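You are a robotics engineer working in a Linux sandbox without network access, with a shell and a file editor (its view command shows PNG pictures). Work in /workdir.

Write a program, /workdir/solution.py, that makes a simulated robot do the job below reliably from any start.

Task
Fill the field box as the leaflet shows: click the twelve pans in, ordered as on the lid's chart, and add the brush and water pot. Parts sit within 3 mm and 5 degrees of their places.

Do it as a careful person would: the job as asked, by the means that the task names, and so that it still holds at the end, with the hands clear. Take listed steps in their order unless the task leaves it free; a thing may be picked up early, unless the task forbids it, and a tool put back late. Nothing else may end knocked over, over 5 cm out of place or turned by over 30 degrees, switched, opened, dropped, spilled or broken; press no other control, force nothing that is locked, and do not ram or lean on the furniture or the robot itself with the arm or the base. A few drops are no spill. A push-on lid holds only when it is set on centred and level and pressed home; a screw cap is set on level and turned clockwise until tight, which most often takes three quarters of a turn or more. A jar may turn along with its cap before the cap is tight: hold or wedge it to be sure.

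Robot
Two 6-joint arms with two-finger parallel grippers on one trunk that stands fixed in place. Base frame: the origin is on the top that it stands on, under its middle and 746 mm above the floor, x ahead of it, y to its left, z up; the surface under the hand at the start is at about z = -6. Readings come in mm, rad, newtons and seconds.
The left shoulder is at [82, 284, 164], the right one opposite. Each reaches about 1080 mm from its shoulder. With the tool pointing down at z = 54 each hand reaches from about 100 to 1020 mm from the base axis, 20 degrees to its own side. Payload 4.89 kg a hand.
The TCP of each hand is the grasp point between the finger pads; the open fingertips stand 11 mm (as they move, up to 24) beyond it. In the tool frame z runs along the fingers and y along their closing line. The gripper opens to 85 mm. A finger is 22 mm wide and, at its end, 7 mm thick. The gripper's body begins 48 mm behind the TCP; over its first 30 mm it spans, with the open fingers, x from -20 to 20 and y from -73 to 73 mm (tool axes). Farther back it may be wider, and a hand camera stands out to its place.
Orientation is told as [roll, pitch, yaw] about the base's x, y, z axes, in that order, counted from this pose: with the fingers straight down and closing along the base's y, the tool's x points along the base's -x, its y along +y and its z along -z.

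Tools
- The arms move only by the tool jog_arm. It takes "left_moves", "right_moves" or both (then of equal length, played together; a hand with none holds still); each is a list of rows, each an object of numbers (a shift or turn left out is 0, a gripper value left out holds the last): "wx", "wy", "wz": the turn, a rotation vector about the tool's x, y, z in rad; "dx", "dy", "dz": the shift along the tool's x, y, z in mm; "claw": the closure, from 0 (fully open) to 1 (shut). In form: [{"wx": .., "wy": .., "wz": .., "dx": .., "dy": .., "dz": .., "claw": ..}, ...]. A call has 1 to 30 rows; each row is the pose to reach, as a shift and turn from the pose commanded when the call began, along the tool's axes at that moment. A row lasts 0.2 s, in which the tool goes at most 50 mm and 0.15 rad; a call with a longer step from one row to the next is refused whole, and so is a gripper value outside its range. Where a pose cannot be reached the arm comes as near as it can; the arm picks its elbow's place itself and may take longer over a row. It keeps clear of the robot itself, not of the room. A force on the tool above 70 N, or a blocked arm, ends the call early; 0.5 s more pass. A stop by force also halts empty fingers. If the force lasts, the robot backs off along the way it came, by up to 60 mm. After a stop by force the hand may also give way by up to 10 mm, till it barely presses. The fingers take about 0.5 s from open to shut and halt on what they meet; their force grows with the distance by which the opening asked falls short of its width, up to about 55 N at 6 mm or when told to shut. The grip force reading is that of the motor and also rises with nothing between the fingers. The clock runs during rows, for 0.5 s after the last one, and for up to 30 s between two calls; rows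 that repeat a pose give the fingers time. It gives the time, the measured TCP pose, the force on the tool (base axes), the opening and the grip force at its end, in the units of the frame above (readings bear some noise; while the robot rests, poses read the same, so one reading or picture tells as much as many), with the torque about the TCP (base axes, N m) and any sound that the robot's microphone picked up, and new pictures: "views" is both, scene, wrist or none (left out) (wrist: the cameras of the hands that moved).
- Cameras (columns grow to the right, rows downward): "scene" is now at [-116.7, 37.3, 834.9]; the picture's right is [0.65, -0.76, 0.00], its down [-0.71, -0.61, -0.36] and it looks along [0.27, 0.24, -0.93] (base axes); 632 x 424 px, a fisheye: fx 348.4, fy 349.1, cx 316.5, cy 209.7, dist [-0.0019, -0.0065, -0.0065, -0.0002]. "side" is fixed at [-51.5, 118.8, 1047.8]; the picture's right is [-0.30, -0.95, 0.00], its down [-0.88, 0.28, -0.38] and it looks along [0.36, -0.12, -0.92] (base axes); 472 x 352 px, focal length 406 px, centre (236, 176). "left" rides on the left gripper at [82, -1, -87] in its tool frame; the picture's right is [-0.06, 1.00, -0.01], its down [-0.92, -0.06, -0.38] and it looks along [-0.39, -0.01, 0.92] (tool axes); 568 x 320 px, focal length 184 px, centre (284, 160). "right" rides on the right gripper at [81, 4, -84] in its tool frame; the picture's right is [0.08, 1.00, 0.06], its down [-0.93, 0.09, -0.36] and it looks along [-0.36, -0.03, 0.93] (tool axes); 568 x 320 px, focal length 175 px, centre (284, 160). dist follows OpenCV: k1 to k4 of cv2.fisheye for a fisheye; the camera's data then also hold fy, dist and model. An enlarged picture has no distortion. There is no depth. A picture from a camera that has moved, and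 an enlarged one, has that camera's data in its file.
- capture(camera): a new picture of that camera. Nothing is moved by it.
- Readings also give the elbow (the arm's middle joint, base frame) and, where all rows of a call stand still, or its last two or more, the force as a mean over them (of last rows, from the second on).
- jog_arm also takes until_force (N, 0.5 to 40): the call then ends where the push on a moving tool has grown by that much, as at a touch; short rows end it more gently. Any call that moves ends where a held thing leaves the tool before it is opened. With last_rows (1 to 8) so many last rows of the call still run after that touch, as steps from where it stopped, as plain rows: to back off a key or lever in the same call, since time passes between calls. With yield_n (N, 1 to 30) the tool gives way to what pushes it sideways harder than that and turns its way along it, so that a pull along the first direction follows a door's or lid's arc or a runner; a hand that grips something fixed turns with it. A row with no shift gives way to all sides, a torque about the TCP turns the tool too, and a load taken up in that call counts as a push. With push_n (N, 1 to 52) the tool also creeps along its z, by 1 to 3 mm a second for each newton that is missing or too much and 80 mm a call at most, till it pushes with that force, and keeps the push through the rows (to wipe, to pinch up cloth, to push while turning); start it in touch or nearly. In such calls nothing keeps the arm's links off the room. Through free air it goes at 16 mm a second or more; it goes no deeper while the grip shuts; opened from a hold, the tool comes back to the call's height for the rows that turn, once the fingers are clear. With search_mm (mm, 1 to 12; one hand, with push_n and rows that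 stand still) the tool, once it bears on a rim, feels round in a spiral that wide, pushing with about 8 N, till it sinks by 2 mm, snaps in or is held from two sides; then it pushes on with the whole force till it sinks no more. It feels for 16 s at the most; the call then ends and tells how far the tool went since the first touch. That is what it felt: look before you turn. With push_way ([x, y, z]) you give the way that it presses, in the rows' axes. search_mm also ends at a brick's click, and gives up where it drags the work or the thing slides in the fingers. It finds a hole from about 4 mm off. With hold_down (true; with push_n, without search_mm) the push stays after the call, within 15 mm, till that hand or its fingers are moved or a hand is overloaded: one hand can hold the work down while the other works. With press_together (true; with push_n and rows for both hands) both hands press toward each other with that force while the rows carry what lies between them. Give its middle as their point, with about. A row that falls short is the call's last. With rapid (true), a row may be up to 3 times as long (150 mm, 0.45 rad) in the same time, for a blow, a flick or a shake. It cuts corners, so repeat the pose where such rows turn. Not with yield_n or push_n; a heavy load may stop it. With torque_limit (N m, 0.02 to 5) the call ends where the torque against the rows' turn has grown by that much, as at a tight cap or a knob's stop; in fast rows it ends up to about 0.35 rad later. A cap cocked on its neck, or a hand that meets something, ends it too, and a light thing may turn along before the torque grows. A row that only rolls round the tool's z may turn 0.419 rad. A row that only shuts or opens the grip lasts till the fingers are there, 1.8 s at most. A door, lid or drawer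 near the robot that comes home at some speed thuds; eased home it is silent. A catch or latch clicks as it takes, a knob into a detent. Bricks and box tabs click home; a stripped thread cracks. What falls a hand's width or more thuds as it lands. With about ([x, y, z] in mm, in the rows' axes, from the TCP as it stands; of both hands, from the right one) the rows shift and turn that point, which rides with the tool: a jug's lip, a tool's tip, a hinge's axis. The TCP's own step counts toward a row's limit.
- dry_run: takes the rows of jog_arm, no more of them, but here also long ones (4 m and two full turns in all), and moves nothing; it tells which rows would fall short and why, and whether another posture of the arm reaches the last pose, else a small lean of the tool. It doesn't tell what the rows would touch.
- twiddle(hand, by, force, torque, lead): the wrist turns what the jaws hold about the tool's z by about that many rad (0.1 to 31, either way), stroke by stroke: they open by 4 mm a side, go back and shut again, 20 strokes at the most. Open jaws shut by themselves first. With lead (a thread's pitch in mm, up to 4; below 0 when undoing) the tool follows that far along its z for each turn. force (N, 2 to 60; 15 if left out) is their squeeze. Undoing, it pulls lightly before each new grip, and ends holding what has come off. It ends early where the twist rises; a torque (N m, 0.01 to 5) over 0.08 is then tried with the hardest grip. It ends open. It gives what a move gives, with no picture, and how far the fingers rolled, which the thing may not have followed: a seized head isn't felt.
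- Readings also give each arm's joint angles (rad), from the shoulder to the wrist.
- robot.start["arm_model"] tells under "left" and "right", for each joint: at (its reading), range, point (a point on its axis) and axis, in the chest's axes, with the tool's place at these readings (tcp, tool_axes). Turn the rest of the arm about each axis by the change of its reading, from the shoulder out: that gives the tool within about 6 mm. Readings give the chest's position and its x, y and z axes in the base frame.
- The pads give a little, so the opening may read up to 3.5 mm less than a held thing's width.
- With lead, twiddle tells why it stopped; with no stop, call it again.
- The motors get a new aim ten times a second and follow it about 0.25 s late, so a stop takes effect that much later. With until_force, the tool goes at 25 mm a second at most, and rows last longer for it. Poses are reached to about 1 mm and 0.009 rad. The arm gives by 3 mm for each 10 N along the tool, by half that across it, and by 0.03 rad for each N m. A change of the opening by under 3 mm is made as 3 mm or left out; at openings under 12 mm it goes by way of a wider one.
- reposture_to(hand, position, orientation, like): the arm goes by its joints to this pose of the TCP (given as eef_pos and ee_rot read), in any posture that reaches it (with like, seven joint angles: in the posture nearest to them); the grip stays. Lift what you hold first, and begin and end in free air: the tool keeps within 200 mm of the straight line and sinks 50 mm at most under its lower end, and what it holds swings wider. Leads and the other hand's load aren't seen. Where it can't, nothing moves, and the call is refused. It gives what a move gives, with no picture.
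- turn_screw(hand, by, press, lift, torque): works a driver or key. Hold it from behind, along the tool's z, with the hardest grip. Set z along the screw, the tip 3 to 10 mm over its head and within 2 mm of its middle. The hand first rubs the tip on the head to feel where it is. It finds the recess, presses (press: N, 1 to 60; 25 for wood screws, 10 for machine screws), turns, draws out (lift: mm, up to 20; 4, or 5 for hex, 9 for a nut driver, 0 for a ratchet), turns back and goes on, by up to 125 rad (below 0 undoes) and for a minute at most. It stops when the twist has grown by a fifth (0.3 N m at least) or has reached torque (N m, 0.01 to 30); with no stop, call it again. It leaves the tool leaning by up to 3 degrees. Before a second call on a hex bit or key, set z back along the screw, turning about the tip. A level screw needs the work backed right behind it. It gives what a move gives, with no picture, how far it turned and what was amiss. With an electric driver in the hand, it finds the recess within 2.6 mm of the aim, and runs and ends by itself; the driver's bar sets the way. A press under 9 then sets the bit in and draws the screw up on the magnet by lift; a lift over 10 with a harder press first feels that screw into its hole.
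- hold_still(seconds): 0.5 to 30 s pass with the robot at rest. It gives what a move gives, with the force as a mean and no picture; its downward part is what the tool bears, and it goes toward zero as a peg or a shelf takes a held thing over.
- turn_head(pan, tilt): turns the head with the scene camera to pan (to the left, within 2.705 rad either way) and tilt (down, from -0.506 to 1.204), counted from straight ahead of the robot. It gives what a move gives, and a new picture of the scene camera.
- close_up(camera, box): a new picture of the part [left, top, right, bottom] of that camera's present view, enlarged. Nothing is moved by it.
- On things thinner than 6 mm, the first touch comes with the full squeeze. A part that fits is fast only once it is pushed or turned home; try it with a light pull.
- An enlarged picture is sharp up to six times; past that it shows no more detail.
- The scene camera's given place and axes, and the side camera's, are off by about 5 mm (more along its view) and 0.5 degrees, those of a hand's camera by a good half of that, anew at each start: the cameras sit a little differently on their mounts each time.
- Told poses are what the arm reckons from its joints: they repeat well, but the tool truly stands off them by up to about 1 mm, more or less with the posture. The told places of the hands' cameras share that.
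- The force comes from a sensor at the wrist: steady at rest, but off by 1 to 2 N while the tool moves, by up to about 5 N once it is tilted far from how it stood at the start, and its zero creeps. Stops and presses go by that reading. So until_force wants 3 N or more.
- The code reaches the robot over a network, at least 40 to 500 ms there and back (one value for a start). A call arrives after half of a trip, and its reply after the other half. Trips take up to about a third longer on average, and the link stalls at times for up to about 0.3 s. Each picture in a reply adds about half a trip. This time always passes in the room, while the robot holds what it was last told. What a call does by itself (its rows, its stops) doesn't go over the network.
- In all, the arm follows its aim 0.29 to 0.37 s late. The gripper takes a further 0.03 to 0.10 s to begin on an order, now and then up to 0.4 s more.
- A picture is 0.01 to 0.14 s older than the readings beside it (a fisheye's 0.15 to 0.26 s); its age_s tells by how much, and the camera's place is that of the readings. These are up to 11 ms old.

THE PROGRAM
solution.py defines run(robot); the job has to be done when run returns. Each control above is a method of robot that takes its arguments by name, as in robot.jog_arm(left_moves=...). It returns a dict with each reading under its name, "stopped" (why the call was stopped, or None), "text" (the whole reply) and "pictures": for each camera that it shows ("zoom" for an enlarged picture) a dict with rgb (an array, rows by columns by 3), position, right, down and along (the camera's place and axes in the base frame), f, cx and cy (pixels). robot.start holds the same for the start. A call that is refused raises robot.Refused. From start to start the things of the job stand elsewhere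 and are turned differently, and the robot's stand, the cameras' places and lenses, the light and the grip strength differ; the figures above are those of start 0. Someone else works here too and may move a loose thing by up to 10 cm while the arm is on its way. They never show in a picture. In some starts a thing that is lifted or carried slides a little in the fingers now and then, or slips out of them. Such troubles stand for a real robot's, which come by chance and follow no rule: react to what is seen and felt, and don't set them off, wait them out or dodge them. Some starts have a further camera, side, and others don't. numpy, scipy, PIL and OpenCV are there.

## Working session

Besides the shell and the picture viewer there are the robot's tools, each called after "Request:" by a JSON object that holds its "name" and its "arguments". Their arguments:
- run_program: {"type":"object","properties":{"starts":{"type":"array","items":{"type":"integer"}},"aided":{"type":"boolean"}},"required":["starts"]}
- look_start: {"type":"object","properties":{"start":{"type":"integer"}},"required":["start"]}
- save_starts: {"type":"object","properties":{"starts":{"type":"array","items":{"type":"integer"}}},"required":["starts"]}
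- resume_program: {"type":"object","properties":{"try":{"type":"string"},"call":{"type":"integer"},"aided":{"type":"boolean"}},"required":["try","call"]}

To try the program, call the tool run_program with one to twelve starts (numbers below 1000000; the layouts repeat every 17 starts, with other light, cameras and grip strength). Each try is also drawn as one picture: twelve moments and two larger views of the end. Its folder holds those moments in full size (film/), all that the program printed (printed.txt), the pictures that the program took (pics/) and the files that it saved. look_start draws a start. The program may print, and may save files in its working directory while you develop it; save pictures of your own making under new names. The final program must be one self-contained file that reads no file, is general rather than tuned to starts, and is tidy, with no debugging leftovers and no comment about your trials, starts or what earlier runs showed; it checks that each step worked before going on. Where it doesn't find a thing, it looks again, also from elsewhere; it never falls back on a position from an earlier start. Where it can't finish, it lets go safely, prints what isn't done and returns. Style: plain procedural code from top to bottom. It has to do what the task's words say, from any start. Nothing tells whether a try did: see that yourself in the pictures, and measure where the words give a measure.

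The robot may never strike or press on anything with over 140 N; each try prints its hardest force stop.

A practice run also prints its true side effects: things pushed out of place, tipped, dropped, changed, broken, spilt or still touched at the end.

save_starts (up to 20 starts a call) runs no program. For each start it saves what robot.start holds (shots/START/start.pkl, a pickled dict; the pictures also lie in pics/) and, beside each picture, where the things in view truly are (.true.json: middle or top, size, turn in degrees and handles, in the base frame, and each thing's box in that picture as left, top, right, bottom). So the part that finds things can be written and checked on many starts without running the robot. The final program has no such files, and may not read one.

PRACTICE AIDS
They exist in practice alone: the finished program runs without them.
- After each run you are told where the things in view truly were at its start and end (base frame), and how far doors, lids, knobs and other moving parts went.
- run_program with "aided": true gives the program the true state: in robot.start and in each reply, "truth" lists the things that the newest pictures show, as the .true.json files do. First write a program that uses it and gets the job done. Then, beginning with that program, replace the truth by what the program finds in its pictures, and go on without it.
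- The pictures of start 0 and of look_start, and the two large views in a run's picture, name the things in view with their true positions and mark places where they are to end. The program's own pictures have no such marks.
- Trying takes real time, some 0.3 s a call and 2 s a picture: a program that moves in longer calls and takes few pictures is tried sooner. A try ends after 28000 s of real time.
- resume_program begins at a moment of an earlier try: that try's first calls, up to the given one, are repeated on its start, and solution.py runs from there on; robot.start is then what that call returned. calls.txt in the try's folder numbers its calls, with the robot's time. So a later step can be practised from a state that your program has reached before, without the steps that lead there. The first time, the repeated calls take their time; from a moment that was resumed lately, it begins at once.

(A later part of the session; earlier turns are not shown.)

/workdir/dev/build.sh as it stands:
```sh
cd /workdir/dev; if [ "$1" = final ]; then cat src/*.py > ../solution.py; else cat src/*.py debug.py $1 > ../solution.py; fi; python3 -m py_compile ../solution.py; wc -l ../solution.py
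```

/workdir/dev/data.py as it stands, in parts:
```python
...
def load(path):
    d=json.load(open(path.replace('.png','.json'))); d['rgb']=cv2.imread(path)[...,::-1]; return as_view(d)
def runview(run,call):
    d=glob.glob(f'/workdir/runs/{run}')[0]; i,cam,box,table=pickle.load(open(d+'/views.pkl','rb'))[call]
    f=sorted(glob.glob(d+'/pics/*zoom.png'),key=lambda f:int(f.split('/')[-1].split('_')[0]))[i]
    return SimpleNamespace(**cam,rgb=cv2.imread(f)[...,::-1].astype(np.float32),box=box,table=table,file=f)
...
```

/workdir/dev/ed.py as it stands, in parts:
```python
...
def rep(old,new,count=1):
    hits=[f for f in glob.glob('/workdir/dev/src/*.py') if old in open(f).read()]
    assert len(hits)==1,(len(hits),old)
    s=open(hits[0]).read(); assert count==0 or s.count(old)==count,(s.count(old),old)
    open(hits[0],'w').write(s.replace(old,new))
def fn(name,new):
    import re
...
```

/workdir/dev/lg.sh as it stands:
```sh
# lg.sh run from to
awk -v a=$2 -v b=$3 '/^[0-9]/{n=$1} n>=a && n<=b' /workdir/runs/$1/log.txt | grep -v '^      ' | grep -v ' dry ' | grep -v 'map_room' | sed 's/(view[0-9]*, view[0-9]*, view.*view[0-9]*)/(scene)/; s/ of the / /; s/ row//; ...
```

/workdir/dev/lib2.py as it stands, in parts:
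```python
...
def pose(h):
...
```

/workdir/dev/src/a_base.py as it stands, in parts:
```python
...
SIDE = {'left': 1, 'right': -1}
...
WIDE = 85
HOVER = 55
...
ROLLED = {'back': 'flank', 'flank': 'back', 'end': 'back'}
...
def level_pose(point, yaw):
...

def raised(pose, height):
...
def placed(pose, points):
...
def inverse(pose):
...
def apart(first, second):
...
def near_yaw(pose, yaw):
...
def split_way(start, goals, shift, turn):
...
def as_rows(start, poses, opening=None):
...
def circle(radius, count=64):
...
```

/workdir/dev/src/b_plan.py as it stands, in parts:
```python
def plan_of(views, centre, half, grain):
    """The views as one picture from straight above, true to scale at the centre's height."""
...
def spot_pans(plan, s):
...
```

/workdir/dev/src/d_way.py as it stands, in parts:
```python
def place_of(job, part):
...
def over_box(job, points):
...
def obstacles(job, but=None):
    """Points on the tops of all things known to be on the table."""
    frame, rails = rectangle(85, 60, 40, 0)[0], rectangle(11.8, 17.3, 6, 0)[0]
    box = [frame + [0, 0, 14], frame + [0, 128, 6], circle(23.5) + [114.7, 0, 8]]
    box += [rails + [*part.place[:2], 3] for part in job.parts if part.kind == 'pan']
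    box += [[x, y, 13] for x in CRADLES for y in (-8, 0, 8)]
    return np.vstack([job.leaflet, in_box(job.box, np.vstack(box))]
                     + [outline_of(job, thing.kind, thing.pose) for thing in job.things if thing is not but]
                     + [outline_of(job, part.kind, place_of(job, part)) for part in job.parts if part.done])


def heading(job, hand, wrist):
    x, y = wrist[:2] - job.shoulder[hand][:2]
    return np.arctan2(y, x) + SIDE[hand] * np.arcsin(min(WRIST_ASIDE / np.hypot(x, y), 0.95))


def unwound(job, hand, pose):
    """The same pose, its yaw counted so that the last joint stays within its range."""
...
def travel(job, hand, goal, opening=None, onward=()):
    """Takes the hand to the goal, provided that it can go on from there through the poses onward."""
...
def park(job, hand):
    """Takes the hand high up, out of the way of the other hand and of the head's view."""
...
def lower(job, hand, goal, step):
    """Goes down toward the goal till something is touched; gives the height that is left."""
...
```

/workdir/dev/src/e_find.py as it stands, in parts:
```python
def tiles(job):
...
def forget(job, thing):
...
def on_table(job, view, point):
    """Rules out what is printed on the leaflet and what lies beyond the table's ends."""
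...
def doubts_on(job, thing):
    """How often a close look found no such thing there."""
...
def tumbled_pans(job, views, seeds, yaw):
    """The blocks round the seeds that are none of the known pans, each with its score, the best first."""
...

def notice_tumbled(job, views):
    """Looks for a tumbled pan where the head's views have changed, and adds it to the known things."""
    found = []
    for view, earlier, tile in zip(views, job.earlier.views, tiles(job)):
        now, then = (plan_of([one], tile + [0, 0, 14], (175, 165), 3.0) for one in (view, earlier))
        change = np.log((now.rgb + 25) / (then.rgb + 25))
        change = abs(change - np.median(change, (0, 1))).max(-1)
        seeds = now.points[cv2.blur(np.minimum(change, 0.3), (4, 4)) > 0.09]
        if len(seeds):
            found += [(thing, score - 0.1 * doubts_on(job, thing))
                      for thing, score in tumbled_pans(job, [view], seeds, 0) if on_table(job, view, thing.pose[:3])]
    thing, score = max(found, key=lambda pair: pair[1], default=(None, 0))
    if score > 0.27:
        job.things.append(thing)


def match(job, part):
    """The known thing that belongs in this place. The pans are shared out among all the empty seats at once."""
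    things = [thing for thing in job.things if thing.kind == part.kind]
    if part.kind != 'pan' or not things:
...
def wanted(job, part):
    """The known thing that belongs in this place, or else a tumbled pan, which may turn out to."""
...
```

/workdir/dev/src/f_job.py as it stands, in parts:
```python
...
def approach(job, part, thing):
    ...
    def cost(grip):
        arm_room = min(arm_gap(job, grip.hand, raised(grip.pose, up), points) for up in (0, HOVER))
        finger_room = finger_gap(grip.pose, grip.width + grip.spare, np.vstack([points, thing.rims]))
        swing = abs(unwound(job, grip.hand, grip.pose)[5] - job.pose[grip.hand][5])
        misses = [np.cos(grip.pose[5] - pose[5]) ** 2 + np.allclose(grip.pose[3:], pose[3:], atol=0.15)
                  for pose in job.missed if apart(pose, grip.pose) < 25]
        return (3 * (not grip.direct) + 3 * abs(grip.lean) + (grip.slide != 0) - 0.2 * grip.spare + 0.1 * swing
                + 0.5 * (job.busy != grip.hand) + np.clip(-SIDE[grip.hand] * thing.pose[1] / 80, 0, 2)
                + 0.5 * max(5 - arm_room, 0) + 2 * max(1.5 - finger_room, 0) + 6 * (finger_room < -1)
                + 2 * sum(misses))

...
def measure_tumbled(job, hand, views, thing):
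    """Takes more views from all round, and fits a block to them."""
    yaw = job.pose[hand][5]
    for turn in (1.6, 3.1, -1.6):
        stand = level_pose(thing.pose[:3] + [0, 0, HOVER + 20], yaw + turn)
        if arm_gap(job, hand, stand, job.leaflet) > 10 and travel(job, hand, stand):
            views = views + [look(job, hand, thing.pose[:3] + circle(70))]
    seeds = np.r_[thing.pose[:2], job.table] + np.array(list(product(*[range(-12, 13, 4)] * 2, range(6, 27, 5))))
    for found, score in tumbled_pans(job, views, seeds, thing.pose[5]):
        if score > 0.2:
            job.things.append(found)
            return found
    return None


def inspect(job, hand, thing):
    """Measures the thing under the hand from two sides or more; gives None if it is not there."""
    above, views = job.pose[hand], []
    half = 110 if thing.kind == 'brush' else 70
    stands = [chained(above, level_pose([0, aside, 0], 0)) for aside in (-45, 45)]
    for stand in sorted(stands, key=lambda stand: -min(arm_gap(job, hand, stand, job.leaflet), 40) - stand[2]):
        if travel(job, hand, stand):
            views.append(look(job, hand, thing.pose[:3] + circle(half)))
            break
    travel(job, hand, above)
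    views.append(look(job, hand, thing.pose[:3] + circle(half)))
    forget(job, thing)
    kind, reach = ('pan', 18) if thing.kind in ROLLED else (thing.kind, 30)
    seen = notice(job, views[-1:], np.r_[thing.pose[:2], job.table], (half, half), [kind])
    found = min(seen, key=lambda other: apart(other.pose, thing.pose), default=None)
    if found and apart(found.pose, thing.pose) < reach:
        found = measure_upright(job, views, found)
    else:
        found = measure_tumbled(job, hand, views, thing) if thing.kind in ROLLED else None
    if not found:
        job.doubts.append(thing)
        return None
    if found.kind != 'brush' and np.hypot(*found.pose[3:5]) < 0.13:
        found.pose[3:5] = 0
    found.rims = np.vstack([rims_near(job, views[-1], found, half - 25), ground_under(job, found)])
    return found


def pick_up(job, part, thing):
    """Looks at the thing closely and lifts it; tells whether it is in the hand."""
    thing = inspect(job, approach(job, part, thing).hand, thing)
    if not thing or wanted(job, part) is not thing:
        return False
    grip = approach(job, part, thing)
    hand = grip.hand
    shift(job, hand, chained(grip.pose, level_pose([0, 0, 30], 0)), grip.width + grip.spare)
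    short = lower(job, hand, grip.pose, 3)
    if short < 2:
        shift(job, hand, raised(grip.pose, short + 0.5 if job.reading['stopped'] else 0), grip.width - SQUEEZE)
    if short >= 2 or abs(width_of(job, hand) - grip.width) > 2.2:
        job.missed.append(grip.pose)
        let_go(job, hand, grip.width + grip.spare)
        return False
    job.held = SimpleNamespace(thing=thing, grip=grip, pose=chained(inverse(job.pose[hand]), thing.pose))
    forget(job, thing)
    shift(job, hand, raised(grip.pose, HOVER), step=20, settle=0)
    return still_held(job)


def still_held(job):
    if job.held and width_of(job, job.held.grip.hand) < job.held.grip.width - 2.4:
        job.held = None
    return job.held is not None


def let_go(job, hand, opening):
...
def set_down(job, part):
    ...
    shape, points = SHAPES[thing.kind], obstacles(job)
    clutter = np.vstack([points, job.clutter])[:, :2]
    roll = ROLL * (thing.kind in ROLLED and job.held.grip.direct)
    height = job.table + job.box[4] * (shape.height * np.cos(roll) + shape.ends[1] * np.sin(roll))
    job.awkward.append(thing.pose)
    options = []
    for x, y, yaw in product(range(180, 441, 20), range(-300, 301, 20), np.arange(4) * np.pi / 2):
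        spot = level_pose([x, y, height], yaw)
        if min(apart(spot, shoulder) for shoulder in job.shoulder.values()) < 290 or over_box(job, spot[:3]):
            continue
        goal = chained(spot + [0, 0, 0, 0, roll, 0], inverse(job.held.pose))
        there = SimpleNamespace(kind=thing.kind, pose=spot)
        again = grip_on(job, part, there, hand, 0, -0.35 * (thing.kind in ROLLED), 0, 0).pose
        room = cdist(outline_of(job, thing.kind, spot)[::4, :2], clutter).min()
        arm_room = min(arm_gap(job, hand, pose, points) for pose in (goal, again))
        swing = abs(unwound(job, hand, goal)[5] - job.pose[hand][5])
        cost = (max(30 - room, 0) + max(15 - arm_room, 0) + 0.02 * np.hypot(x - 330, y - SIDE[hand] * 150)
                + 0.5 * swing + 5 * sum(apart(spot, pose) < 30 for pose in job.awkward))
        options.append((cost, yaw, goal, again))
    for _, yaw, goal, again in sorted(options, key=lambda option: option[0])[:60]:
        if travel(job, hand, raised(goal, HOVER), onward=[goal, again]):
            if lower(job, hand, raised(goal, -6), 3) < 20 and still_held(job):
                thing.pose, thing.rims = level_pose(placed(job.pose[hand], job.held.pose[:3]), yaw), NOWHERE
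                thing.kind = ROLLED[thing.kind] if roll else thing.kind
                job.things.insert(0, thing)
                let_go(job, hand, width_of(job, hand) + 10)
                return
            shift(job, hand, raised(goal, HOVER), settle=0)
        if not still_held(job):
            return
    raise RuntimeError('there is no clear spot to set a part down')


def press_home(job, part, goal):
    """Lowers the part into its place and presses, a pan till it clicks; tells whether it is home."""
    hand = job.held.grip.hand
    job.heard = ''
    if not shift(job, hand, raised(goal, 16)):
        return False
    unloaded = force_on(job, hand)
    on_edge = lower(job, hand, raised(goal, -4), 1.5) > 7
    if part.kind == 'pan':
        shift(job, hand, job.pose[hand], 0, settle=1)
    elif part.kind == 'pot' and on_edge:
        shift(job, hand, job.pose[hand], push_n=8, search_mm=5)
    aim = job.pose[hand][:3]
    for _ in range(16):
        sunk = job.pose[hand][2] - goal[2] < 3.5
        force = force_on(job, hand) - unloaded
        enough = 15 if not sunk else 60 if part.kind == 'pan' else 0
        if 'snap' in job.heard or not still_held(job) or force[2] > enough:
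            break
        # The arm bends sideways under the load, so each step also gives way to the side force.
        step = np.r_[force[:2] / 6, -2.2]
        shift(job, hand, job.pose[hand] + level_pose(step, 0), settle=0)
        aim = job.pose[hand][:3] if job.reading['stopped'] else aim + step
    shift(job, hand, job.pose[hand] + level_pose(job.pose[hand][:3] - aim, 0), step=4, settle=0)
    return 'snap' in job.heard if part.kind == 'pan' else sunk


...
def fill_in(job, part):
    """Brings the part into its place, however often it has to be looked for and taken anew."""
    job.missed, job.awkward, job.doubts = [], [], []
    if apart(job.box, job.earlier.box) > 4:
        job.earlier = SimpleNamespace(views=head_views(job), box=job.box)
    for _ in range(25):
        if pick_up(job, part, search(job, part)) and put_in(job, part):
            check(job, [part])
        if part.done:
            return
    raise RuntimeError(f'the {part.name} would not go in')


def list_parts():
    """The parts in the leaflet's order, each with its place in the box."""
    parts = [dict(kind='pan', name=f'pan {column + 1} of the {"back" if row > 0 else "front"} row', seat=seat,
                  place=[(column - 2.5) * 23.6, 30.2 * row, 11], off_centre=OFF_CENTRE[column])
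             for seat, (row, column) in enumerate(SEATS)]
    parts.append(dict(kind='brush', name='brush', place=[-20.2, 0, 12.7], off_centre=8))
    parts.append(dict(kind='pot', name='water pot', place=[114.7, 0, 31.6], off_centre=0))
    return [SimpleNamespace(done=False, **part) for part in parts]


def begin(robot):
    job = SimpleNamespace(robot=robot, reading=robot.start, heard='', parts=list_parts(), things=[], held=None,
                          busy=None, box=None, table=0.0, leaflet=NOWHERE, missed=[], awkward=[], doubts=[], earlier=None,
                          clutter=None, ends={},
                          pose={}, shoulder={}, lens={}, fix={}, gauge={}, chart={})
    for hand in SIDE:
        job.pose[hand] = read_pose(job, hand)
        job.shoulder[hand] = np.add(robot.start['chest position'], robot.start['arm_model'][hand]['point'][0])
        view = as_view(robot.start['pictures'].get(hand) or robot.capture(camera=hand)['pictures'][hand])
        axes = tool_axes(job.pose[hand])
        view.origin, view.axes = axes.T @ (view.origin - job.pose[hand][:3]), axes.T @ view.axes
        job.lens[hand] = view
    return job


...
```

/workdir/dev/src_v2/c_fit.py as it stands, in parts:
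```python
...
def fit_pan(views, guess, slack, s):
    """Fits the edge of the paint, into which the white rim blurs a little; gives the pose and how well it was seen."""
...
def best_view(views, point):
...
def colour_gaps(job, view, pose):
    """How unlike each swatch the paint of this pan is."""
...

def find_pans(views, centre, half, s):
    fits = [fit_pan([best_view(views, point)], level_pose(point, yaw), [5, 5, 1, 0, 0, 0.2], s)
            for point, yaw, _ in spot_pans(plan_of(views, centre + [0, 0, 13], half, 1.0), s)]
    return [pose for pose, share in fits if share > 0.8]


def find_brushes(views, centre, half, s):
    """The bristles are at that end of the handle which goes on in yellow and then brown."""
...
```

```bash
cd /workdir; sh dev/lg.sh 030_start16 225 310 170 | head -70
```

```text
226 notice (view226) 0
236 blocks (scene) 245 (back[280.6 -43.2 17.3 -0.171 -0.470 0.941] ERR marigo [-0.2 0.2 -0.5] 2 tilt 21, 0.34)
236 inspect back[280.6 -43.2 17.3 -0.171 -0.470 0.941] ERR marigo [-0.2 0.2 -0.5] 2 tilt 21 (4.8s)
241 approach grip right w31 yaw 0.88 lean 0.35 slide 11 sp 10 False 
243 lower right [280.8 -37.6 40.2 -0.153 -0.124 0.883] 3 -> 0.08 
245 pick_up pan 2 back back[282.2 -42.9 16.9 -0.319 -0.452 0.949] ERR marigo [1.9 0.9 -54.8] 1 tilt 21 -> True (5.2s)
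245 width 31.5 31.35 20.4
245 > set_down pan 2 back
248 jog right [320.5, 235.0, 33.8] [1.8, -0.5, 0.2] 31.5 touch
248 lower right [320.0 234.9 19.9 -0.001 0.357 1.571] 3 -> 13.85 
248 let_go width 31.5
250 set_down pan 2 back -> None 
250 put_in pan 2 back -> False 
255 approach grip left w31 yaw 1.57 lean -0.35 slide -5 sp 10 True 
261 notice (view261) 1 
271 blocks (scene) 245 (back[320.3 221.1 13.0 0.036 0.097 1.580] ERR marigo [-0.9 -0.4 -0.5] 1 tilt 0, 0.36)
271 inspect back[320.3 221.1 13.0 0 0 1.580] ERR marigo [-0.7 0.1 -0.5] 1 tilt 0 (5.0s)
273 approach grip left w31 yaw 1.58 lean -0.35 slide -5 sp 10 True 
275 lower left [320.4 212.5 31.6 -0 -0.350 1.580] 3 -> 0.02 
277 pick_up pan 2 back back[320.5 220.2 14.9 0 0 1.571] ERR marigo [0.5 -1.8 -53.6] 0 tilt 0 -> True (5.4s)
277 width 31.5 31.35 20.3
277 > set_down pan 2 back
279 TIGHT left -2 ball 3 [375.9 239.8 15.6 0.007 0.949 0.009]
280 jog left [375.4, 239.1, 27.7] [2.1, -1.7, -2.0] 31.5 touch
280 lower left [375.9 239.8 15.6 0.007 0.949 0.009] 3 -> 12.14 
280 let_go width 31.5
282 jog left [375.5, 239.1, 83.3] [0.5, -1.9, -3.9] 41.7 
282 set_down pan 2 back -> None 
282 put_in pan 2 back -> False 
284 approach grip left w31 yaw 0.00 lean -0.35 slide -5 sp 10 True 
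290 notice (view290) 0
300 blocks (scene) 245 (flank[357.9 238.8 21.5 0.014 -0.170 -0.021] ERR marigo [1.6 -0.1 -0.3] -33 tilt 90, 0.30)
300 inspect flank[357.9 238.8 21.5 0.014 -0.170 -0.021] ERR marigo [1.6 -0.1 -0.3] -33 tilt 90 (5.0s)
305 approach grip left w11 yaw -1.59 lean 0 slide 0 sp 10 False 
307 lower left [355.1 238.6 38.1 0.170 0.014 -1.590] 3 -> 0.13 
309 pick_up pan 2 back flank[359.5 239.3 14.8 0 0 0] ERR marigo [0.5 0.3 -62.2] -5 tilt 85 -> True (5.4s)
309 width 11.7 10.87 26.7
309 > set_down pan 2 back
```

```bash
cd /workdir; grep -A2 '^261 notice' runs/030_start16/log.txt | cut -c1-200; grep -A3 '^132 notice' runs/030_start16/log.txt | cut -c1-200; cd dev; cat pv.py; python3 pv.py 030_start16 3 132 149 261 226 635 ; ls ../runs/030_start16 | head; sed -n 686,696p ../runs/030_start16/calls.txt | cut -c1-250
```

```text
261 notice (view261) 1 
      pan[361.1 161.9 11.3 0.000 0.000 1.994]#4:0.03/0.36 ERR violet [0.1 0.9 -2.1] 0 tilt 0
271    blocks (view258, view261, view265, view268, view271) 245 (back[320.3 221.1 13.0 0.036 0.097 1.580] ERR marigo [-0.9 -0.4 -0.5] 1 tilt 0, 0.36)
132 notice (view132) 2 
      pan[151.0 -9.4 8.3 0.000 0.000 0.342]#0:0.12/0.21 ERR primro [-1.0 -0.4 1.9] -0 tilt 0 
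      pan[118.6 -35.7 8.9 0.000 0.000 2.130]#8:0.01/0.22 ERR sepia  [-0.4 0.3 2.4] 0 tilt 0
132    fit pan (view129, view132) moved [1.4 0.0 -2.5 0.005 0.060 0.003] q 1.00  ERR primro [-0.1 0.1 -0.6] -0 tilt 0
from data import *
# pv.py run cols call...
save('a.png',[cv2.putText(runview(*(c.split(':')[0],int(c.split(':')[1])) if ':' in c else (sys.argv[1],int(c))).rgb.astype(np.uint8).copy(),c,(3,12),0,.45,(255,255,0),1) for c in sys.argv[3:]],int(sys.argv[2]))
calls.txt
film
film.png
fits.pkl
log.txt
pics
printed.txt
solution.py
views.pkl
686 1168.7 s jog_arm
687 1170.3 s jog_arm
688 1173.9 s jog_arm
689 1175.5 s jog_arm
690 1176.8 s jog_arm
691 1178.0 s dry_run
692 1178.1 s dry_run
693 1178.2 s dry_run
694 1178.3 s dry_run
695 1178.4 s dry_run
696 1178.5 s dry_run
```

View /workdir/dev/a.png

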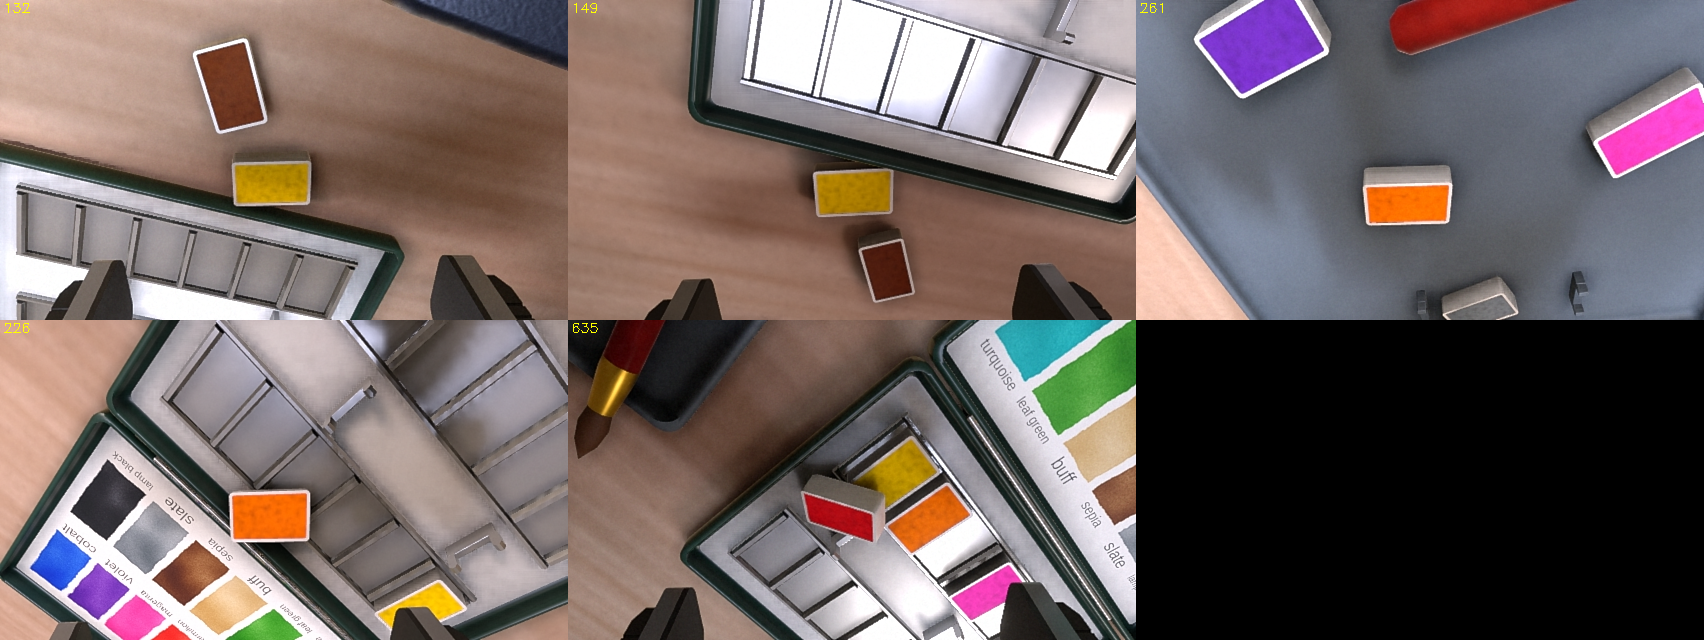

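```bash
cd /workdir/dev; cat data.py; cat > t4.py <<'E'
from data import *
for c,xy in ((261,(320.5,220.2)),(226,(282,-43)),(635,(237,33))):
    v=runview('030_start16',c); s=1.045; table=-3.9
    centre=np.r_[xy,table]
    pk=spot_pans(plan_of([v],centre+[0,0,13],(70,70),1.0),s)
    print(c,len(pk))
    for p,yaw,sc in pk:
        print('  ',p,yaw,sc,fit_pan([v],level_pose(p,yaw),[5,5,1,0,0,0.2],s))
E
python3 t4.py
```

```text
import pickle,glob,re,numpy as np,sys,cv2
np.set_printoptions(suppress=True,linewidth=200,precision=2)
for f in sorted(glob.glob('/workdir/dev/src/*.py')): exec(compile(open(f).read(),f,'exec'))
def sets(only=None):
    fs=sorted(glob.glob('/workdir/runs/*/D.pkl'),key=lambda f:int(re.search(r'start(\d+)',f)[1]))
    for f in fs:
        n=int(re.search(r'start(\d+)',f)[1])
        if only and n not in only: continue
        P=pickle.load(open(f,'rb'))['pics']
        for v in P.values(): v.rgb=v.rgb.astype(np.float32)
        yield n,P
def save(name,ims,cols):
    H=max(i.shape[0] for i in ims);W=max(i.shape[1] for i in ims);rows=-(-len(ims)//cols)
    M=np.zeros((rows*H,cols*W,3),np.uint8)
    for k,i in enumerate(ims):
        i=np.clip(np.nan_to_num(i),0,255).astype(np.uint8)
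        M[k//cols*H:k//cols*H+i.shape[0],k%cols*W:k%cols*W+i.shape[1]]=i if i.ndim==3 else i[...,None]
    cv2.imwrite('/workdir/dev/'+name,M[...,::-1])
import json
def load(path):
    d=json.load(open(path.replace('.png','.json'))); d['rgb']=cv2.imread(path)[...,::-1]; return as_view(d)
def runview(run,call):
    d=glob.glob(f'/workdir/runs/{run}')[0]; i,cam,box,table=pickle.load(open(d+'/views.pkl','rb'))[call]
    f=sorted(glob.glob(d+'/pics/*zoom.png'),key=lambda f:int(f.split('/')[-1].split('_')[0]))[i]
    return SimpleNamespace(**cam,rgb=cv2.imread(f)[...,::-1].astype(np.float32),box=box,table=table,file=f)
def fits(runs,kind):
    for d in sorted(glob.glob(f'/workdir/runs/{runs}/fits.pkl')):
        run=d.split('/')[-2]; last=None
        for k,calls,guess,slack,s,r,T in pickle.load(open(d,'rb')):
            if k==kind and calls!=last: yield run,calls,[runview(run,c) for c in calls],guess,slack,s,r,T
            last=calls
def dots(v,pts,col=(255,0,255),im=None,r=0):
    im=v.rgb.astype(np.uint8).copy() if im is None else im
    for p in project(v,pts): cv2.circle(im,(int(p[0]),int(p[1])),r,col,-1)
    return im
261 5
   [320.5 224.2   9.1] 1.5707963267948966 1.1744246 (array([320.96, 223.51,   9.52,   0.  ,   0.  ,   1.58]), np.float64(0.546875))
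   [361.5 163.2   9.1] 1.8849555921538759 0.5608711 (array([361.12, 161.97,  11.27,   0.  ,   0.  ,   1.99]), np.float64(0.859375))
   [251.5 196.2   9.1] 0.9424777960769379 0.09575987 (array([249.13, 195.85,   9.12,   0.  ,   0.  ,   0.66]), np.float64(0.4375))
   [310.5 289.2   9.1] 0.6283185307179586 0.09367466 (array([312.58, 291.44,   9.21,   0.  ,   0.  ,   0.11]), np.float64(0.234375))
   [313.5 163.2   9.1] 1.5707963267948966 0.08507252 (array([310.4 , 162.63,   9.09,   0.  ,   0.  ,   1.73]), np.float64(0.125))
226 21
   [286.  -40.    9.1] 0.5235987755982988 0.51605844 (array([286.26, -40.73,   9.45,   0.  ,   0.  ,   0.63]), np.float64(0.203125))
   [296.  -20.    9.1] 0.6283185307179586 0.26570606 (array([295.35, -20.24,   8.85,   0.  ,   0.  ,   0.83]), np.float64(0.1875))
   [298.  -66.    9.1] 2.6179938779914944 0.25470543 (array([298.11, -68.34,   8.94,   0.  ,   0.  ,   2.6 ]), np.float64(0.125))
   [350.  -41.    9.1] 2.199114857512855 0.23965931 (array([348.45, -42.25,   9.03,   0.  ,   0.  ,   2.29]), np.float64(0.09375))
   [299.  -82.    9.1] 2.6179938779914944 0.23733854 (array([298.43, -81.38,   8.96,   0.  ,   0.  ,   2.75]), np.float64(0.125))
   [295.    2.    9.1] 0.6283185307179586 0.2320776 (array([294.1 ,   2.69,   9.15,   0.  ,   0.  ,   0.49]), np.float64(0.125))
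   [329.  -42.    9.1] 0.9424777960769379 0.23058128 (array([329.42, -43.5 ,   9.13,   0.  ,   0.  ,   0.81]), np.float64(0.125))
   [ 300.  -107.     9.1] 2.5132741228718345 0.230237 (array([ 298.31, -105.1 ,    8.99,    0.  ,    0.  ,    2.62]), np.float64(0.1875))
   [350.  -93.    9.1] 2.199114857512855 0.22478628 (array([348.21, -93.07,   9.03,   0.  ,   0.  ,   2.14]), np.float64(0.109375))
   [294.   21.    9.1] 0.6283185307179586 0.21889114 (array([293.32,  21.45,   9.02,   0.  ,   0.  ,   0.56]), np.float64(0.125))
   [335.  -93.    9.1] 2.199114857512855 0.21794748 (array([335.  , -93.8 ,   9.06,   0.  ,   0.  ,   2.  ]), np.float64(0.09375))
   [299.  -52.    9.1] 0.4188790204786391 0.1411047 (array([297.68, -51.61,   8.94,   0.  ,   0.  ,   0.32]), np.float64(0.125))
   [350.  -15.    9.1] 2.199114857512855 0.136271 (array([352.27, -13.87,   9.21,   0.  ,   0.  ,   2.09]), np.float64(0.0625))
   [230.  -55.    9.1] 1.2566370614359172 0.107592106 (array([230.09, -56.17,   9.09,   0.  ,   0.  ,   1.16]), np.float64(0.046875))
   [274.  -31.    9.1] 1.9896753472735358 0.10150051 (array([273.62, -34.49,   9.03,   0.  ,   0.  ,   2.12]), np.float64(0.109375))
   [250.   22.    9.1] 0.7330382858376184 0.10087395 (array([252.86,  21.37,   8.98,   0.  ,   0.  ,   0.92]), np.float64(0.109375))
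   [351.  -67.    9.1] 2.199114857512855 0.09892464 (array([349.25, -68.24,   8.99,   0.  ,   0.  ,   2.2 ]), np.float64(0.09375))
   [270.   16.    9.1] 1.0471975511965976 0.0940671 (array([267.72,  18.14,   9.09,   0.  ,   0.  ,   1.09]), np.float64(0.15625))
   [255.  -35.    9.1] 1.9896753472735358 0.08921003 (array([255.48, -35.78,   9.11,   0.  ,   0.  ,   2.32]), np.float64(0.109375))
   [271.  -48.    9.1] 2.5132741228718345 0.08134794 (array([271.86, -46.52,   9.04,   0.  ,   0.  ,   2.4 ]), np.float64(0.15625))
   [335.  -67.    9.1] 2.199114857512855 0.08071184 (array([334.65, -67.49,   9.11,   0.  ,   0.  ,   1.94]), np.float64(0.140625))
635 24
   [263.    4.    9.1] 1.6755160819145565 1.059278 (array([263.56,   4.63,  10.07,   0.  ,   0.  ,   1.62]), np.float64(1.0))
   [265.   30.    9.1] 1.5707963267948966 0.48787022 (array([262.64,  29.54,   9.07,   0.  ,   0.  ,   1.62]), np.float64(0.71875))
   [235.   26.    9.1] 0.8377580409572782 0.44066 (array([234.02,  27.37,   8.92,   0.  ,   0.  ,   0.86]), np.float64(0.28125))
   [268.  -29.    9.1] 1.4660765716752369 0.39358234 (array([268.6 , -28.72,   8.11,   0.  ,   0.  ,   1.61]), np.float64(0.59375))
   [292.   58.    9.1] 0.7330382858376184 0.22468138 (array([289.99,  56.62,   9.07,   0.  ,   0.  ,   0.69]), np.float64(0.1875))
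   [247.    5.    9.1] 1.1519173063162575 0.20506859 (array([246.76,   6.1 ,   8.92,   0.  ,   0.  ,   1.28]), np.float64(0.09375))
   [296.   22.    9.1] 2.6179938779914944 0.20278025 (array([294.92,  20.5 ,   8.96,   0.  ,   0.  ,   2.5 ]), np.float64(0.171875))
   [299.   45.    9.1] 0.7330382858376184 0.18475437 (array([298.96,  45.15,   9.21,   0.  ,   0.  ,   0.84]), np.float64(0.125))
   [237.   42.    9.1] 2.5132741228718345 0.16336155 (array([235.52,  38.99,   9.11,   0.  ,   0.  ,   2.63]), np.float64(0.34375))
   [190.   60.    9.1] 1.1519173063162575 0.15251732 (array([191.13,  57.96,   9.03,   0.  ,   0.  ,   1.08]), np.float64(0.078125))
   [284.  -30.    9.1] 1.4660765716752369 0.14092636 (array([283.75, -31.31,   9.15,   0.  ,   0.  ,   1.61]), np.float64(0.375))
   [227.   65.    9.1] 2.199114857512855 0.14088106 (array([226.55,  65.71,   9.07,   0.  ,   0.  ,   2.08]), np.float64(0.09375))
   [241.   61.    9.1] 2.0943951023931953 0.1383853 (array([241.82,  62.57,   9.04,   0.  ,   0.  ,   2.04]), np.float64(0.21875))
   [296.    6.    9.1] 2.722713633111154 0.1334076 (array([293.84,   5.15,   8.96,   0.  ,   0.  ,   2.66]), np.float64(0.15625))
   [173.    6.    9.1] 2.6179938779914944 0.12281799 (array([174.48,   4.83,   9.08,   0.  ,   0.  ,   2.68]), np.float64(0.078125))
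   [212.   60.    9.1] 1.2566370614359172 0.122297764 (array([210.38,  59.1 ,   9.11,   0.  ,   0.  ,   1.08]), np.float64(0.09375))
   [172.  -11.    9.1] 2.827433388230814 0.10886717 (array([169.71, -11.91,   9.14,   0.  ,   0.  ,   2.58]), np.float64(0.0625))
   [195.   -7.    9.1] 2.303834612632515 0.10670614 (array([192.34,  -8.55,   9.14,   0.  ,   0.  ,   2.37]), np.float64(0.0625))
   [224.   35.    9.1] 0.3141592653589793 0.10606241 (array([226.25,  33.78,   8.94,   0.  ,   0.  ,   0.36]), np.float64(0.140625))
   [279.   64.    9.1] 2.0943951023931953 0.09842014 (array([277.32,  63.48,   9.09,   0.  ,   0.  ,   2.18]), np.float64(0.125))
   [209.  102.    9.1] 2.303834612632515 0.09831047 (array([207.41, 104.13,   9.12,   0.  ,   0.  ,   2.27]), np.float64(0.046875))
   [278.   36.    9.1] 2.9321531433504737 0.09438896 (array([276.61,  35.31,   8.92,   0.  ,   0.  ,   2.95]), np.float64(0.15625))
   [265.   63.    9.1] 1.9896753472735358 0.08668375 (array([264.89,  65.57,   9.08,   0.  ,   0.  ,   1.96]), np.float64(0.09375))
   [251.   33.    9.1] 0.4188790204786391 0.08412504 (array([250.63,  31.92,   9.05,   0.  ,   0.  ,   0.59]), np.float64(0.3125))
```

```bash
cd /workdir/dev; cat ed.py; python3 - <<'E'
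import json,glob
f=glob.glob('/workdir/shots/16/pics/*scene*.true.json')[0]
d=json.load(open(f))
for t in (d if isinstance(d,list) else d.get('things',d)):
    if 'pan' not in t['name'] : print({k:v for k,v in t.items() if k in('name','centre','size','yaw','top')})
E
cat > x_t.py <<'E'

def run(robot):
    job = begin(robot)
    print(robot.start['text'][:900])
    job.box = np.array([234.2, -30.5, 2.4, -1.523, 1.045]); job.table = -3.9
    hand = 'left'
    job.pose[hand] = near_yaw(job.pose[hand], -2.39)
    for x, y in ((330, 150), (300, 240), (400, 100)):
        for yaw in np.arange(4) * np.pi / 2:
            for lean in (-0.7, 0.7, 0):
                goal = unwound(job, hand, np.array([x, y, 90, 0, lean, yaw]))
                rows = as_rows(job.pose[hand], split_way(job.pose[hand], [goal], 400, 1.2), WIDE)
                t = robot.dry_run(left_moves=rows)['text']
                print(x, y, round(goal[5], 2), lean, len(rows), t[27:130].replace('\n', ' ') if 'fall short' in t else 'ok')
E
sh build.sh x_t.py
```

```text
import glob
def rep(old,new,count=1):
    hits=[f for f in glob.glob('/workdir/dev/src/*.py') if old in open(f).read()]
    assert len(hits)==1,(len(hits),old)
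    s=open(hits[0]).read(); assert count==0 or s.count(old)==count,(s.count(old),old)
    open(hits[0],'w').write(s.replace(old,new))
def fn(name,new):
    import re
    for f in glob.glob('/workdir/dev/src/*.py'):
        s=open(f).read(); m=re.search(r'^def '+name+r'\(.*?(?=\n\n\n|\n?\Z)',s,flags=re.S|re.M)
        if m:
            open(f,'w').write(s[:m.start()]+new.strip('\n')+s[m.end():] if new.strip() else s[:m.start()-3]+s[m.end():] if m.start()>3 else s[:m.start()]+s[m.end()+3:]); return
    raise KeyError(name)
{'name': 'field box', 'centre': [294.0, -60.0, 6.0], 'size': [240.0, 133.0, 21.0], 'yaw': -84.0}
{'name': 'travel brush', 'centre': [248.0, 137.0, 12.0], 'size': [160.0, 12.0, 12.0], 'yaw': -162.0}
{'name': 'steel water pot', 'centre': [354.0, -345.0, 20.0], 'size': [44.0, 44.0, 36.0], 'yaw': 64.0}
{'name': 'field box leaflet', 'centre': [622.0, -3.0, 129.0], 'size': [420.0, 193.0, 265.0], 'yaw': -87.0}
1427 ../solution.py
```

Request:
{"name": "resume_program", "arguments": {"try": "030_start16", "call": 690, "aided": true}}

```text
start 16: the program ran to its end; ended at 1181 s after 38 calls; force stops 0; side effects: field vermilion is still touched; picture: runs/031_start16/film.png
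truly, at the start (base frame, mm): field box middle [294.0, -60.0, 6.0], turned -84.0 degrees; travel brush middle [248.0, 137.0, 12.0], turned -162.0 degrees; steel water pot middle [354.0, -345.0, 20.0], turned 64.0 degrees; primrose paint pan middle [395.0, -152.0, 1.0], turned 44.0 degrees; marigold paint pan middle [288.0, 227.0, 8.0], turned -40.0 degrees; vermilion paint pan middle [407.0, -293.0, 8.0], turned -58.0 degrees; magenta paint pan middle [243.0, 193.0, 8.0], turned -52.0 degrees; violet paint pan middle [361.0, 161.0, 8.0], turned -66.0 degrees; cobalt paint pan middle [331.0, -292.0, 8.0], turned -59.0 degrees; turquoise paint pan middle [405.0, -237.0, 8.0], turned -85.0 degrees; leaf green paint pan middle [327.0, -254.0, 8.0], turned -82.0 degrees; buff paint pan middle [504.0, -232.0, 1.0], turned 21.0 degrees; sepia paint pan middle [119.0, -36.0, 1.0], turned 122.0 degrees; slate paint pan middle [285.0, 292.0, 8.0], turned 122.0 degrees; lamp black paint pan middle [283.0, 399.0, 1.0], turned 69.0 degrees; field box leaflet middle [622.0, -3.0, 129.0], turned -87.0 degrees
truly, at the end (base frame, mm): field box middle [235.0, -59.0, 6.0], turned -87.0 degrees; travel brush middle [248.0, 137.0, 12.0], turned -162.0 degrees; steel water pot middle [354.0, -345.0, 20.0], turned 64.0 degrees; primrose paint pan middle [263.0, 32.0, 8.0], turned 93.0 degrees; marigold paint pan middle [264.0, 7.0, 8.0], turned -87.0 degrees; vermilion paint pan middle [240.0, 35.0, 71.0], turned 58.0 degrees; magenta paint pan middle [266.0, -43.0, 8.0], turned 93.0 degrees; violet paint pan middle [361.0, 161.0, 8.0], turned -66.0 degrees; cobalt paint pan middle [331.0, -292.0, 8.0], turned -59.0 degrees; turquoise paint pan middle [405.0, -237.0, 8.0],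 turned -85.0 degrees; leaf green paint pan middle [327.0, -254.0, 8.0], turned -82.0 degrees; buff paint pan middle [504.0, -232.0, 1.0], turned 21.0 degrees; sepia paint pan middle [119.0, -36.0, 1.0], turned 122.0 degrees; slate paint pan middle [285.0, 292.0, 8.0], turned 122.0 degrees; lamp black paint pan middle [283.0, 399.0, 1.0], turned 69.0 degrees; field box lid middle [369.0, -25.0, 0.0], turned to 180.0 degrees (shut 0.0, open 180.0)
truly, parts that move: field box lid turns from 0 (shut) to 180 (open) degrees: 180 at the start, 180 to 180 on the way, 180 at the end
time: 1176.8
left_eef_pos: [231.3, 39.5, 92.6]
left_ee_rot: [0.447, -0.141, -2.389]
left_wrist_force: [0.5, -0.8, -0.7]
left_ft_torque: [0.1, 0.02, 0.03]
left_width: 31.5
left_grasp_force: 20.2
left_joint angles: [0.714, -0.089, 0.0, 2.62, 2.965, 1.398, -1.604]
left_elbow: [27.2, 440.0, 587.2]
right_eef_pos: [470.3, -280.3, 449.1]
right_ee_rot: [0.002, 0.0, 0.0]
right_wrist_force: [0.5, 0.1, 0.3]
right_ft_torque: [-0.01, 0.09, 0.02]
right_width: 0.0
right_grasp_force: 43.6
right_joint angles: [0.012, -0.154, 0.0, 1.447, 1.293, 1.569, 0.012]
right_elbow: [-5.0, -413.8, 584.0]
left joints allow a turn about the tool's z of: [1.396, -4.538]
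chest position: [0.1, 0.0, 163.9]
chest axes: [[1.0, 0.0, 0.0], [0.0, 1.0, 0.0], [0.0, 0.0, 1.0]]
head pan, tilt: [0.0, 1.15]
330 150 0.0 -0.7 3 ok
330 150 -0.0 0.7 3 ok
330 150 0.0 0 3 ok
330 150 1.57 -0.7 4 ok
330 150 1.57 0.7 4 ok
330 150 1.57 0 4 ok
330 150 -3.14 -0.7 1 ok
330 150 -3.14 0.7 2 ok
330 150 -3.14 0 1 ok
330 150 -1.57 -0.7 1 ok
330 150 -1.57 0.7 2 ok
330 150 -1.57 0 1 ok
300 240 0.0 -0.7 3  row 2, 3 (row 2: the arm would meet the robot's body; short by 44.0 mm and 0.489 rad; another posture 
300 240 0.0 0.7 3 ok
300 240 -0.0 0 3 ok
300 240 1.57 -0.7 4 ok
300 240 1.57 0.7 4 ok
300 240 1.57 0 4 ok
300 240 -3.14 -0.7 1 ok
300 240 -3.14 0.7 2  row 2 (row 2: the arm would meet the robot's body; short by 56.0 mm and 0.279 rad; another posture of 
300 240 -3.14 0 1 ok
300 240 -1.57 -0.7 1 ok
300 240 -1.57 0.7 2 ok
300 240 -1.57 0 1 ok
400 100 0.0 -0.7 3 ok
400 100 -0.0 0.7 3 ok
400 100 0.0 0 3 ok
400 100 1.57 -0.7 4 ok
400 100 1.57 0.7 4 ok
400 100 1.57 0 4 ok
400 100 -3.14 -0.7 1 ok
400 100 -3.14 0.7 2 ok
400 100 -3.14 0 1 ok
400 100 -1.57 -0.7 1 ok
400 100 -1.57 0.7 2 ok
400 100 -1.57 0 1 ok
```

```bash
cd /workdir/dev; cp -r src src_v3; cat > e1.py <<'E'
from ed import *
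fn('find_pans','''
def find_pans(views, centre, half, s):
    slack = [5, 5, 6 if views[0].camera in SIDE else 1, 0, 0, 0.2]
    fits = [fit_pan([best_view(views, point)], level_pose(point, yaw), slack, s)
            for point, yaw, _ in spot_pans(plan_of(views, centre + [0, 0, 14], half, 1.0), s)]
    return [pose for pose, share in fits if share > 0.8]
''')
rep('''    box = [frame + [0, 0, 14], frame + [0, 128, 6], circle(23.5) + [114.7, 0, 8]]''',
    '''    box = [frame + [0, 0, 14], frame * 1.045 + [0, 0, 14], frame + [0, 128, 6], circle(23.5) + [114.7, 0, 8]]''')
rep('''                + 0.5 * max(5 - arm_room, 0) + 2 * max(1.5 - finger_room, 0) + 6 * (finger_room < -1)
                + 2 * sum(misses))''','''                + 0.5 * max(5 - arm_room, 0) + 2 * max(1.5 + len(misses) - finger_room, 0) + 6 * (finger_room < -1)
                + 2 * sum(misses))''')
rep('''        if score > 0.2:
            job.things.append(found)
            return found
    return None''','''        if score > 0.2:
            view = max(views, key=lambda view: placed(inverse(found.pose), view.origin)[2])
            top, quality = fit_pan([view], found.pose, [3, 3, 3, 0.2, 0.2, 0.1], job.box[4])
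            found.gaps = colour_gaps(job, view, top)
            if found.kind == 'back' and quality > 0.7 and found.gaps.min() < 0.2:
                found.kind = 'pan'
            job.things.append(found)
            return found
    return None''')
rep('''    else:
        found = measure_tumbled(job, hand, views, thing) if thing.kind in ROLLED else None
''','''    elif thing.kind in ROLLED or kind == 'pan' and job.slips:
        found = measure_tumbled(job, hand, views, thing)
    else:
        found = None
''')
rep('''        job.held = None
    return job.held is not None''','''        job.slips.append(job.pose[job.held.grip.hand])
        job.held = None
    return job.held is not None''')
rep("job.missed, job.awkward, job.doubts = [], [], []","job.missed, job.awkward, job.doubts, job.slips = [], [], [], []")
rep("doubts=[], earlier=None,","doubts=[], slips=[], earlier=None,")
fn('notice_tumbled','''
def notice_tumbled(job, views):
    """Looks for a tumbled pan where the head's views have changed, and adds it to the known things."""
    found = []
    for view, earlier, tile in zip(views, job.earlier.views, tiles(job)):
        now, then = (plan_of([one], tile + [0, 0, 14], (175, 165), 3.0) for one in (view, earlier))
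        change = np.log((now.rgb + 25) / (then.rgb + 25))
        change = abs(change - np.median(change, (0, 1))).max(-1)
        seeds = now.points[(cv2.blur(np.minimum(change, 0.3), (4, 4)) > 0.09) & (from_arms(job, now.points) > 200)]
        if len(seeds):
            found += [pair for pair in tumbled_pans(job, [view], seeds, 0) if on_table(job, view, pair[0].pose[:3])]

    def merit(thing, score):
        way = min((apart(thing.pose, slip) for slip in job.slips), default=0)
        return score - 0.1 * doubts_on(job, thing) - np.clip(way - 80, 0, 200) / 2000
    best = max(found, key=lambda pair: merit(*pair), default=None)
    if best and merit(*best) > 0.25:
        job.things.append(best[0])
''')
rep('''def heading(job, hand, wrist):''','''def from_arms(job, points):
    """The distance from the nearer arm's foot."""
    return np.min([np.linalg.norm((points - shoulder)[..., :2], axis=-1) for shoulder in job.shoulder.values()], 0)


def heading(job, hand, wrist):''')
rep('''        if min(apart(spot, shoulder) for shoulder in job.shoulder.values()) < 290 or over_box(job, spot[:3]):''',
'''        if from_arms(job, spot[:3]) < 290 or over_box(job, spot[:3]):''')
rep('''    for _, yaw, goal, again in sorted(options, key=lambda option: option[0])[:60]:
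''','''    while options:
        _, yaw, goal, again = min(options, key=lambda option: option[0])
        options = [option for option in options if option[1] != yaw or apart(option[2], goal) > 50]
''')
E
python3 e1.py; cat > t4.py <<'E'
from data import *
for c,xy,top in ((261,(320.5,220.2),None),(226,(282,-43),[280.6,-43.2,17.3,-0.171,-0.470,0.941]),(635,(237,33),[236.9,33.2,18.6,-0.564,-0.436,1.050]),(149,(152,-8),None),(132,(152,-8),None)):
    v=runview('030_start16',c); s=1.045; table=-3.9
    print(c,find_pans([v],np.r_[xy,table],(70,70),s))
    if top:
        V=pickle.load(open('/workdir/runs/030_start16/views.pkl','rb'))
        views=[runview('030_start16',k) for k in V if (222<k<237 if c==226 else 620<k<636)]
        top=np.array(top)
        for v in views: print('   ',v.call,placed(inverse(top),v.origin)[2].round(),fit_pan([v],top,[3,3,3,.2,.2,.1],s))
E
python3 t4.py
```

```text
261 [array([321.04, 220.38,  13.06,   0.  ,   0.  ,   1.57]), array([360.36, 160.81,  13.9 ,   0.  ,   0.  ,   1.99])]
226 []
    223 176.0 (array([282.42, -42.75,  17.2 ,  -0.12,  -0.33,   0.92]), np.float64(1.0))
    226 169.0 (array([282.  , -42.87,  17.52,  -0.17,  -0.32,   0.9 ]), np.float64(1.0))
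    229 125.0 (array([281.11, -42.62,  16.35,  -0.15,  -0.35,   0.91]), np.float64(1.0))
    233 103.0 (array([281.8 , -42.99,  18.46,  -0.14,  -0.4 ,   0.91]), np.float64(1.0))
    236 147.0 (array([281.86, -43.18,  17.28,  -0.17,  -0.35,   0.92]), np.float64(1.0))
635 [array([264.11,   7.16,  14.26,   0.  ,   0.  ,   1.62])]
    622 161.0 (array([237.29,  33.59,  20.39,  -0.52,  -0.37,   1.03]), np.float64(1.0))
    625 159.0 (array([236.94,  33.59,  20.3 ,  -0.5 ,  -0.37,   1.03]), np.float64(1.0))
    628 147.0 (array([237.46,  33.11,  20.04,  -0.52,  -0.38,   1.03]), np.float64(1.0))
    632 75.0 (array([237.15,  33.61,  19.16,  -0.52,  -0.36,   1.03]), np.float64(1.0))
    635 85.0 (array([237.19,  32.93,  19.33,  -0.49,  -0.4 ,   1.02]), np.float64(1.0))
149 [array([151.64,  -8.46,   6.96,   0.  ,   0.  ,   0.35]), array([119.53, -34.86,   7.9 ,   0.  ,   0.  ,   2.13])]
132 [array([151.87,  -9.02,   6.53,   0.  ,   0.  ,   0.34]), array([118.79, -35.7 ,   8.36,   0.  ,   0.  ,   2.13])]
```

```bash
cd /workdir/dev; cat > e2.py <<'E'
from ed import *
rep("                found.kind = 'pan'\n","                found.kind, found.pose = 'pan', top\n")
rep('''    if not thing or wanted(job, part) is not thing:
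        return False
''','''    if not thing or wanted(job, part) is not thing:
        return False
    if part.clicked and apart(thing.pose, place_of(job, part)) < 9:
        part.done = True
        forget(job, thing)
        return False
''')
rep('''    return 'snap' in job.heard if part.kind == 'pan' else sunk
''','''    part.clicked = part.kind == 'pan' and 'snap' in job.heard
    return part.clicked if part.kind == 'pan' else sunk
''')
rep("SimpleNamespace(done=False, **part)","SimpleNamespace(done=False, clicked=False, **part)")
rep('''    raise RuntimeError('there is no clear spot to set a part down')
''','''    put_back(job)


def put_back(job):
    """Lets go of what is held where it was taken from."""
    if still_held(job):
        grip = job.held.grip
        travel(job, grip.hand, raised(grip.pose, HOVER))
        lower(job, grip.hand, raised(job.pose[grip.hand], job.table - job.pose[grip.hand][2]), 3)
        let_go(job, grip.hand, grip.width + grip.spare)
''')
fn('run','''
def attempt(job, step, *details):
    """Does one step; if it can't be finished, says why and frees the hand."""
    try:
        step(job, *details)
        return True
    except (RuntimeError, job.robot.Refused) as trouble:
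        print('Trouble:', trouble)
        put_back(job)
        return False


def run(robot):
    job = begin(robot)
    missing = job.parts
    if attempt(job, set_up):
        for _ in range(3):
            for part in missing:
                attempt(job, fill_in, part)
            attempt(job, check, [part for part in job.parts if part.done])
            missing = [part for part in job.parts if not part.done]
            if not missing:
                break
    for hand in SIDE:
        park(job, hand)
    print('Not in place: ' + ', '.join(part.name for part in missing) if missing else 'The field box is filled.')
''')
E
python3 e2.py; sh build.sh
cat > chk.py <<'E'
# chk.py RUNGLOB: judges the end state from the debug log's final truth (aided runs)
E
ls ../runs/030_start16; cat ../runs/030_start16/printed.txt
```

```text
1458 ../solution.py
calls.txt
film
film.png
fits.pkl
log.txt
pics
printed.txt
solution.py
views.pkl
Stopped: there is no clear spot to set a part down
Not in place: pan 3 of the back row, pan 5 of the back row, pan 6 of the back row, pan 1 of the front row, pan 2 of the front row, pan 4 of the front row, pan 3 of the front row, pan 5 of the front row, pan 6 of the front row, brush, water pot
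```

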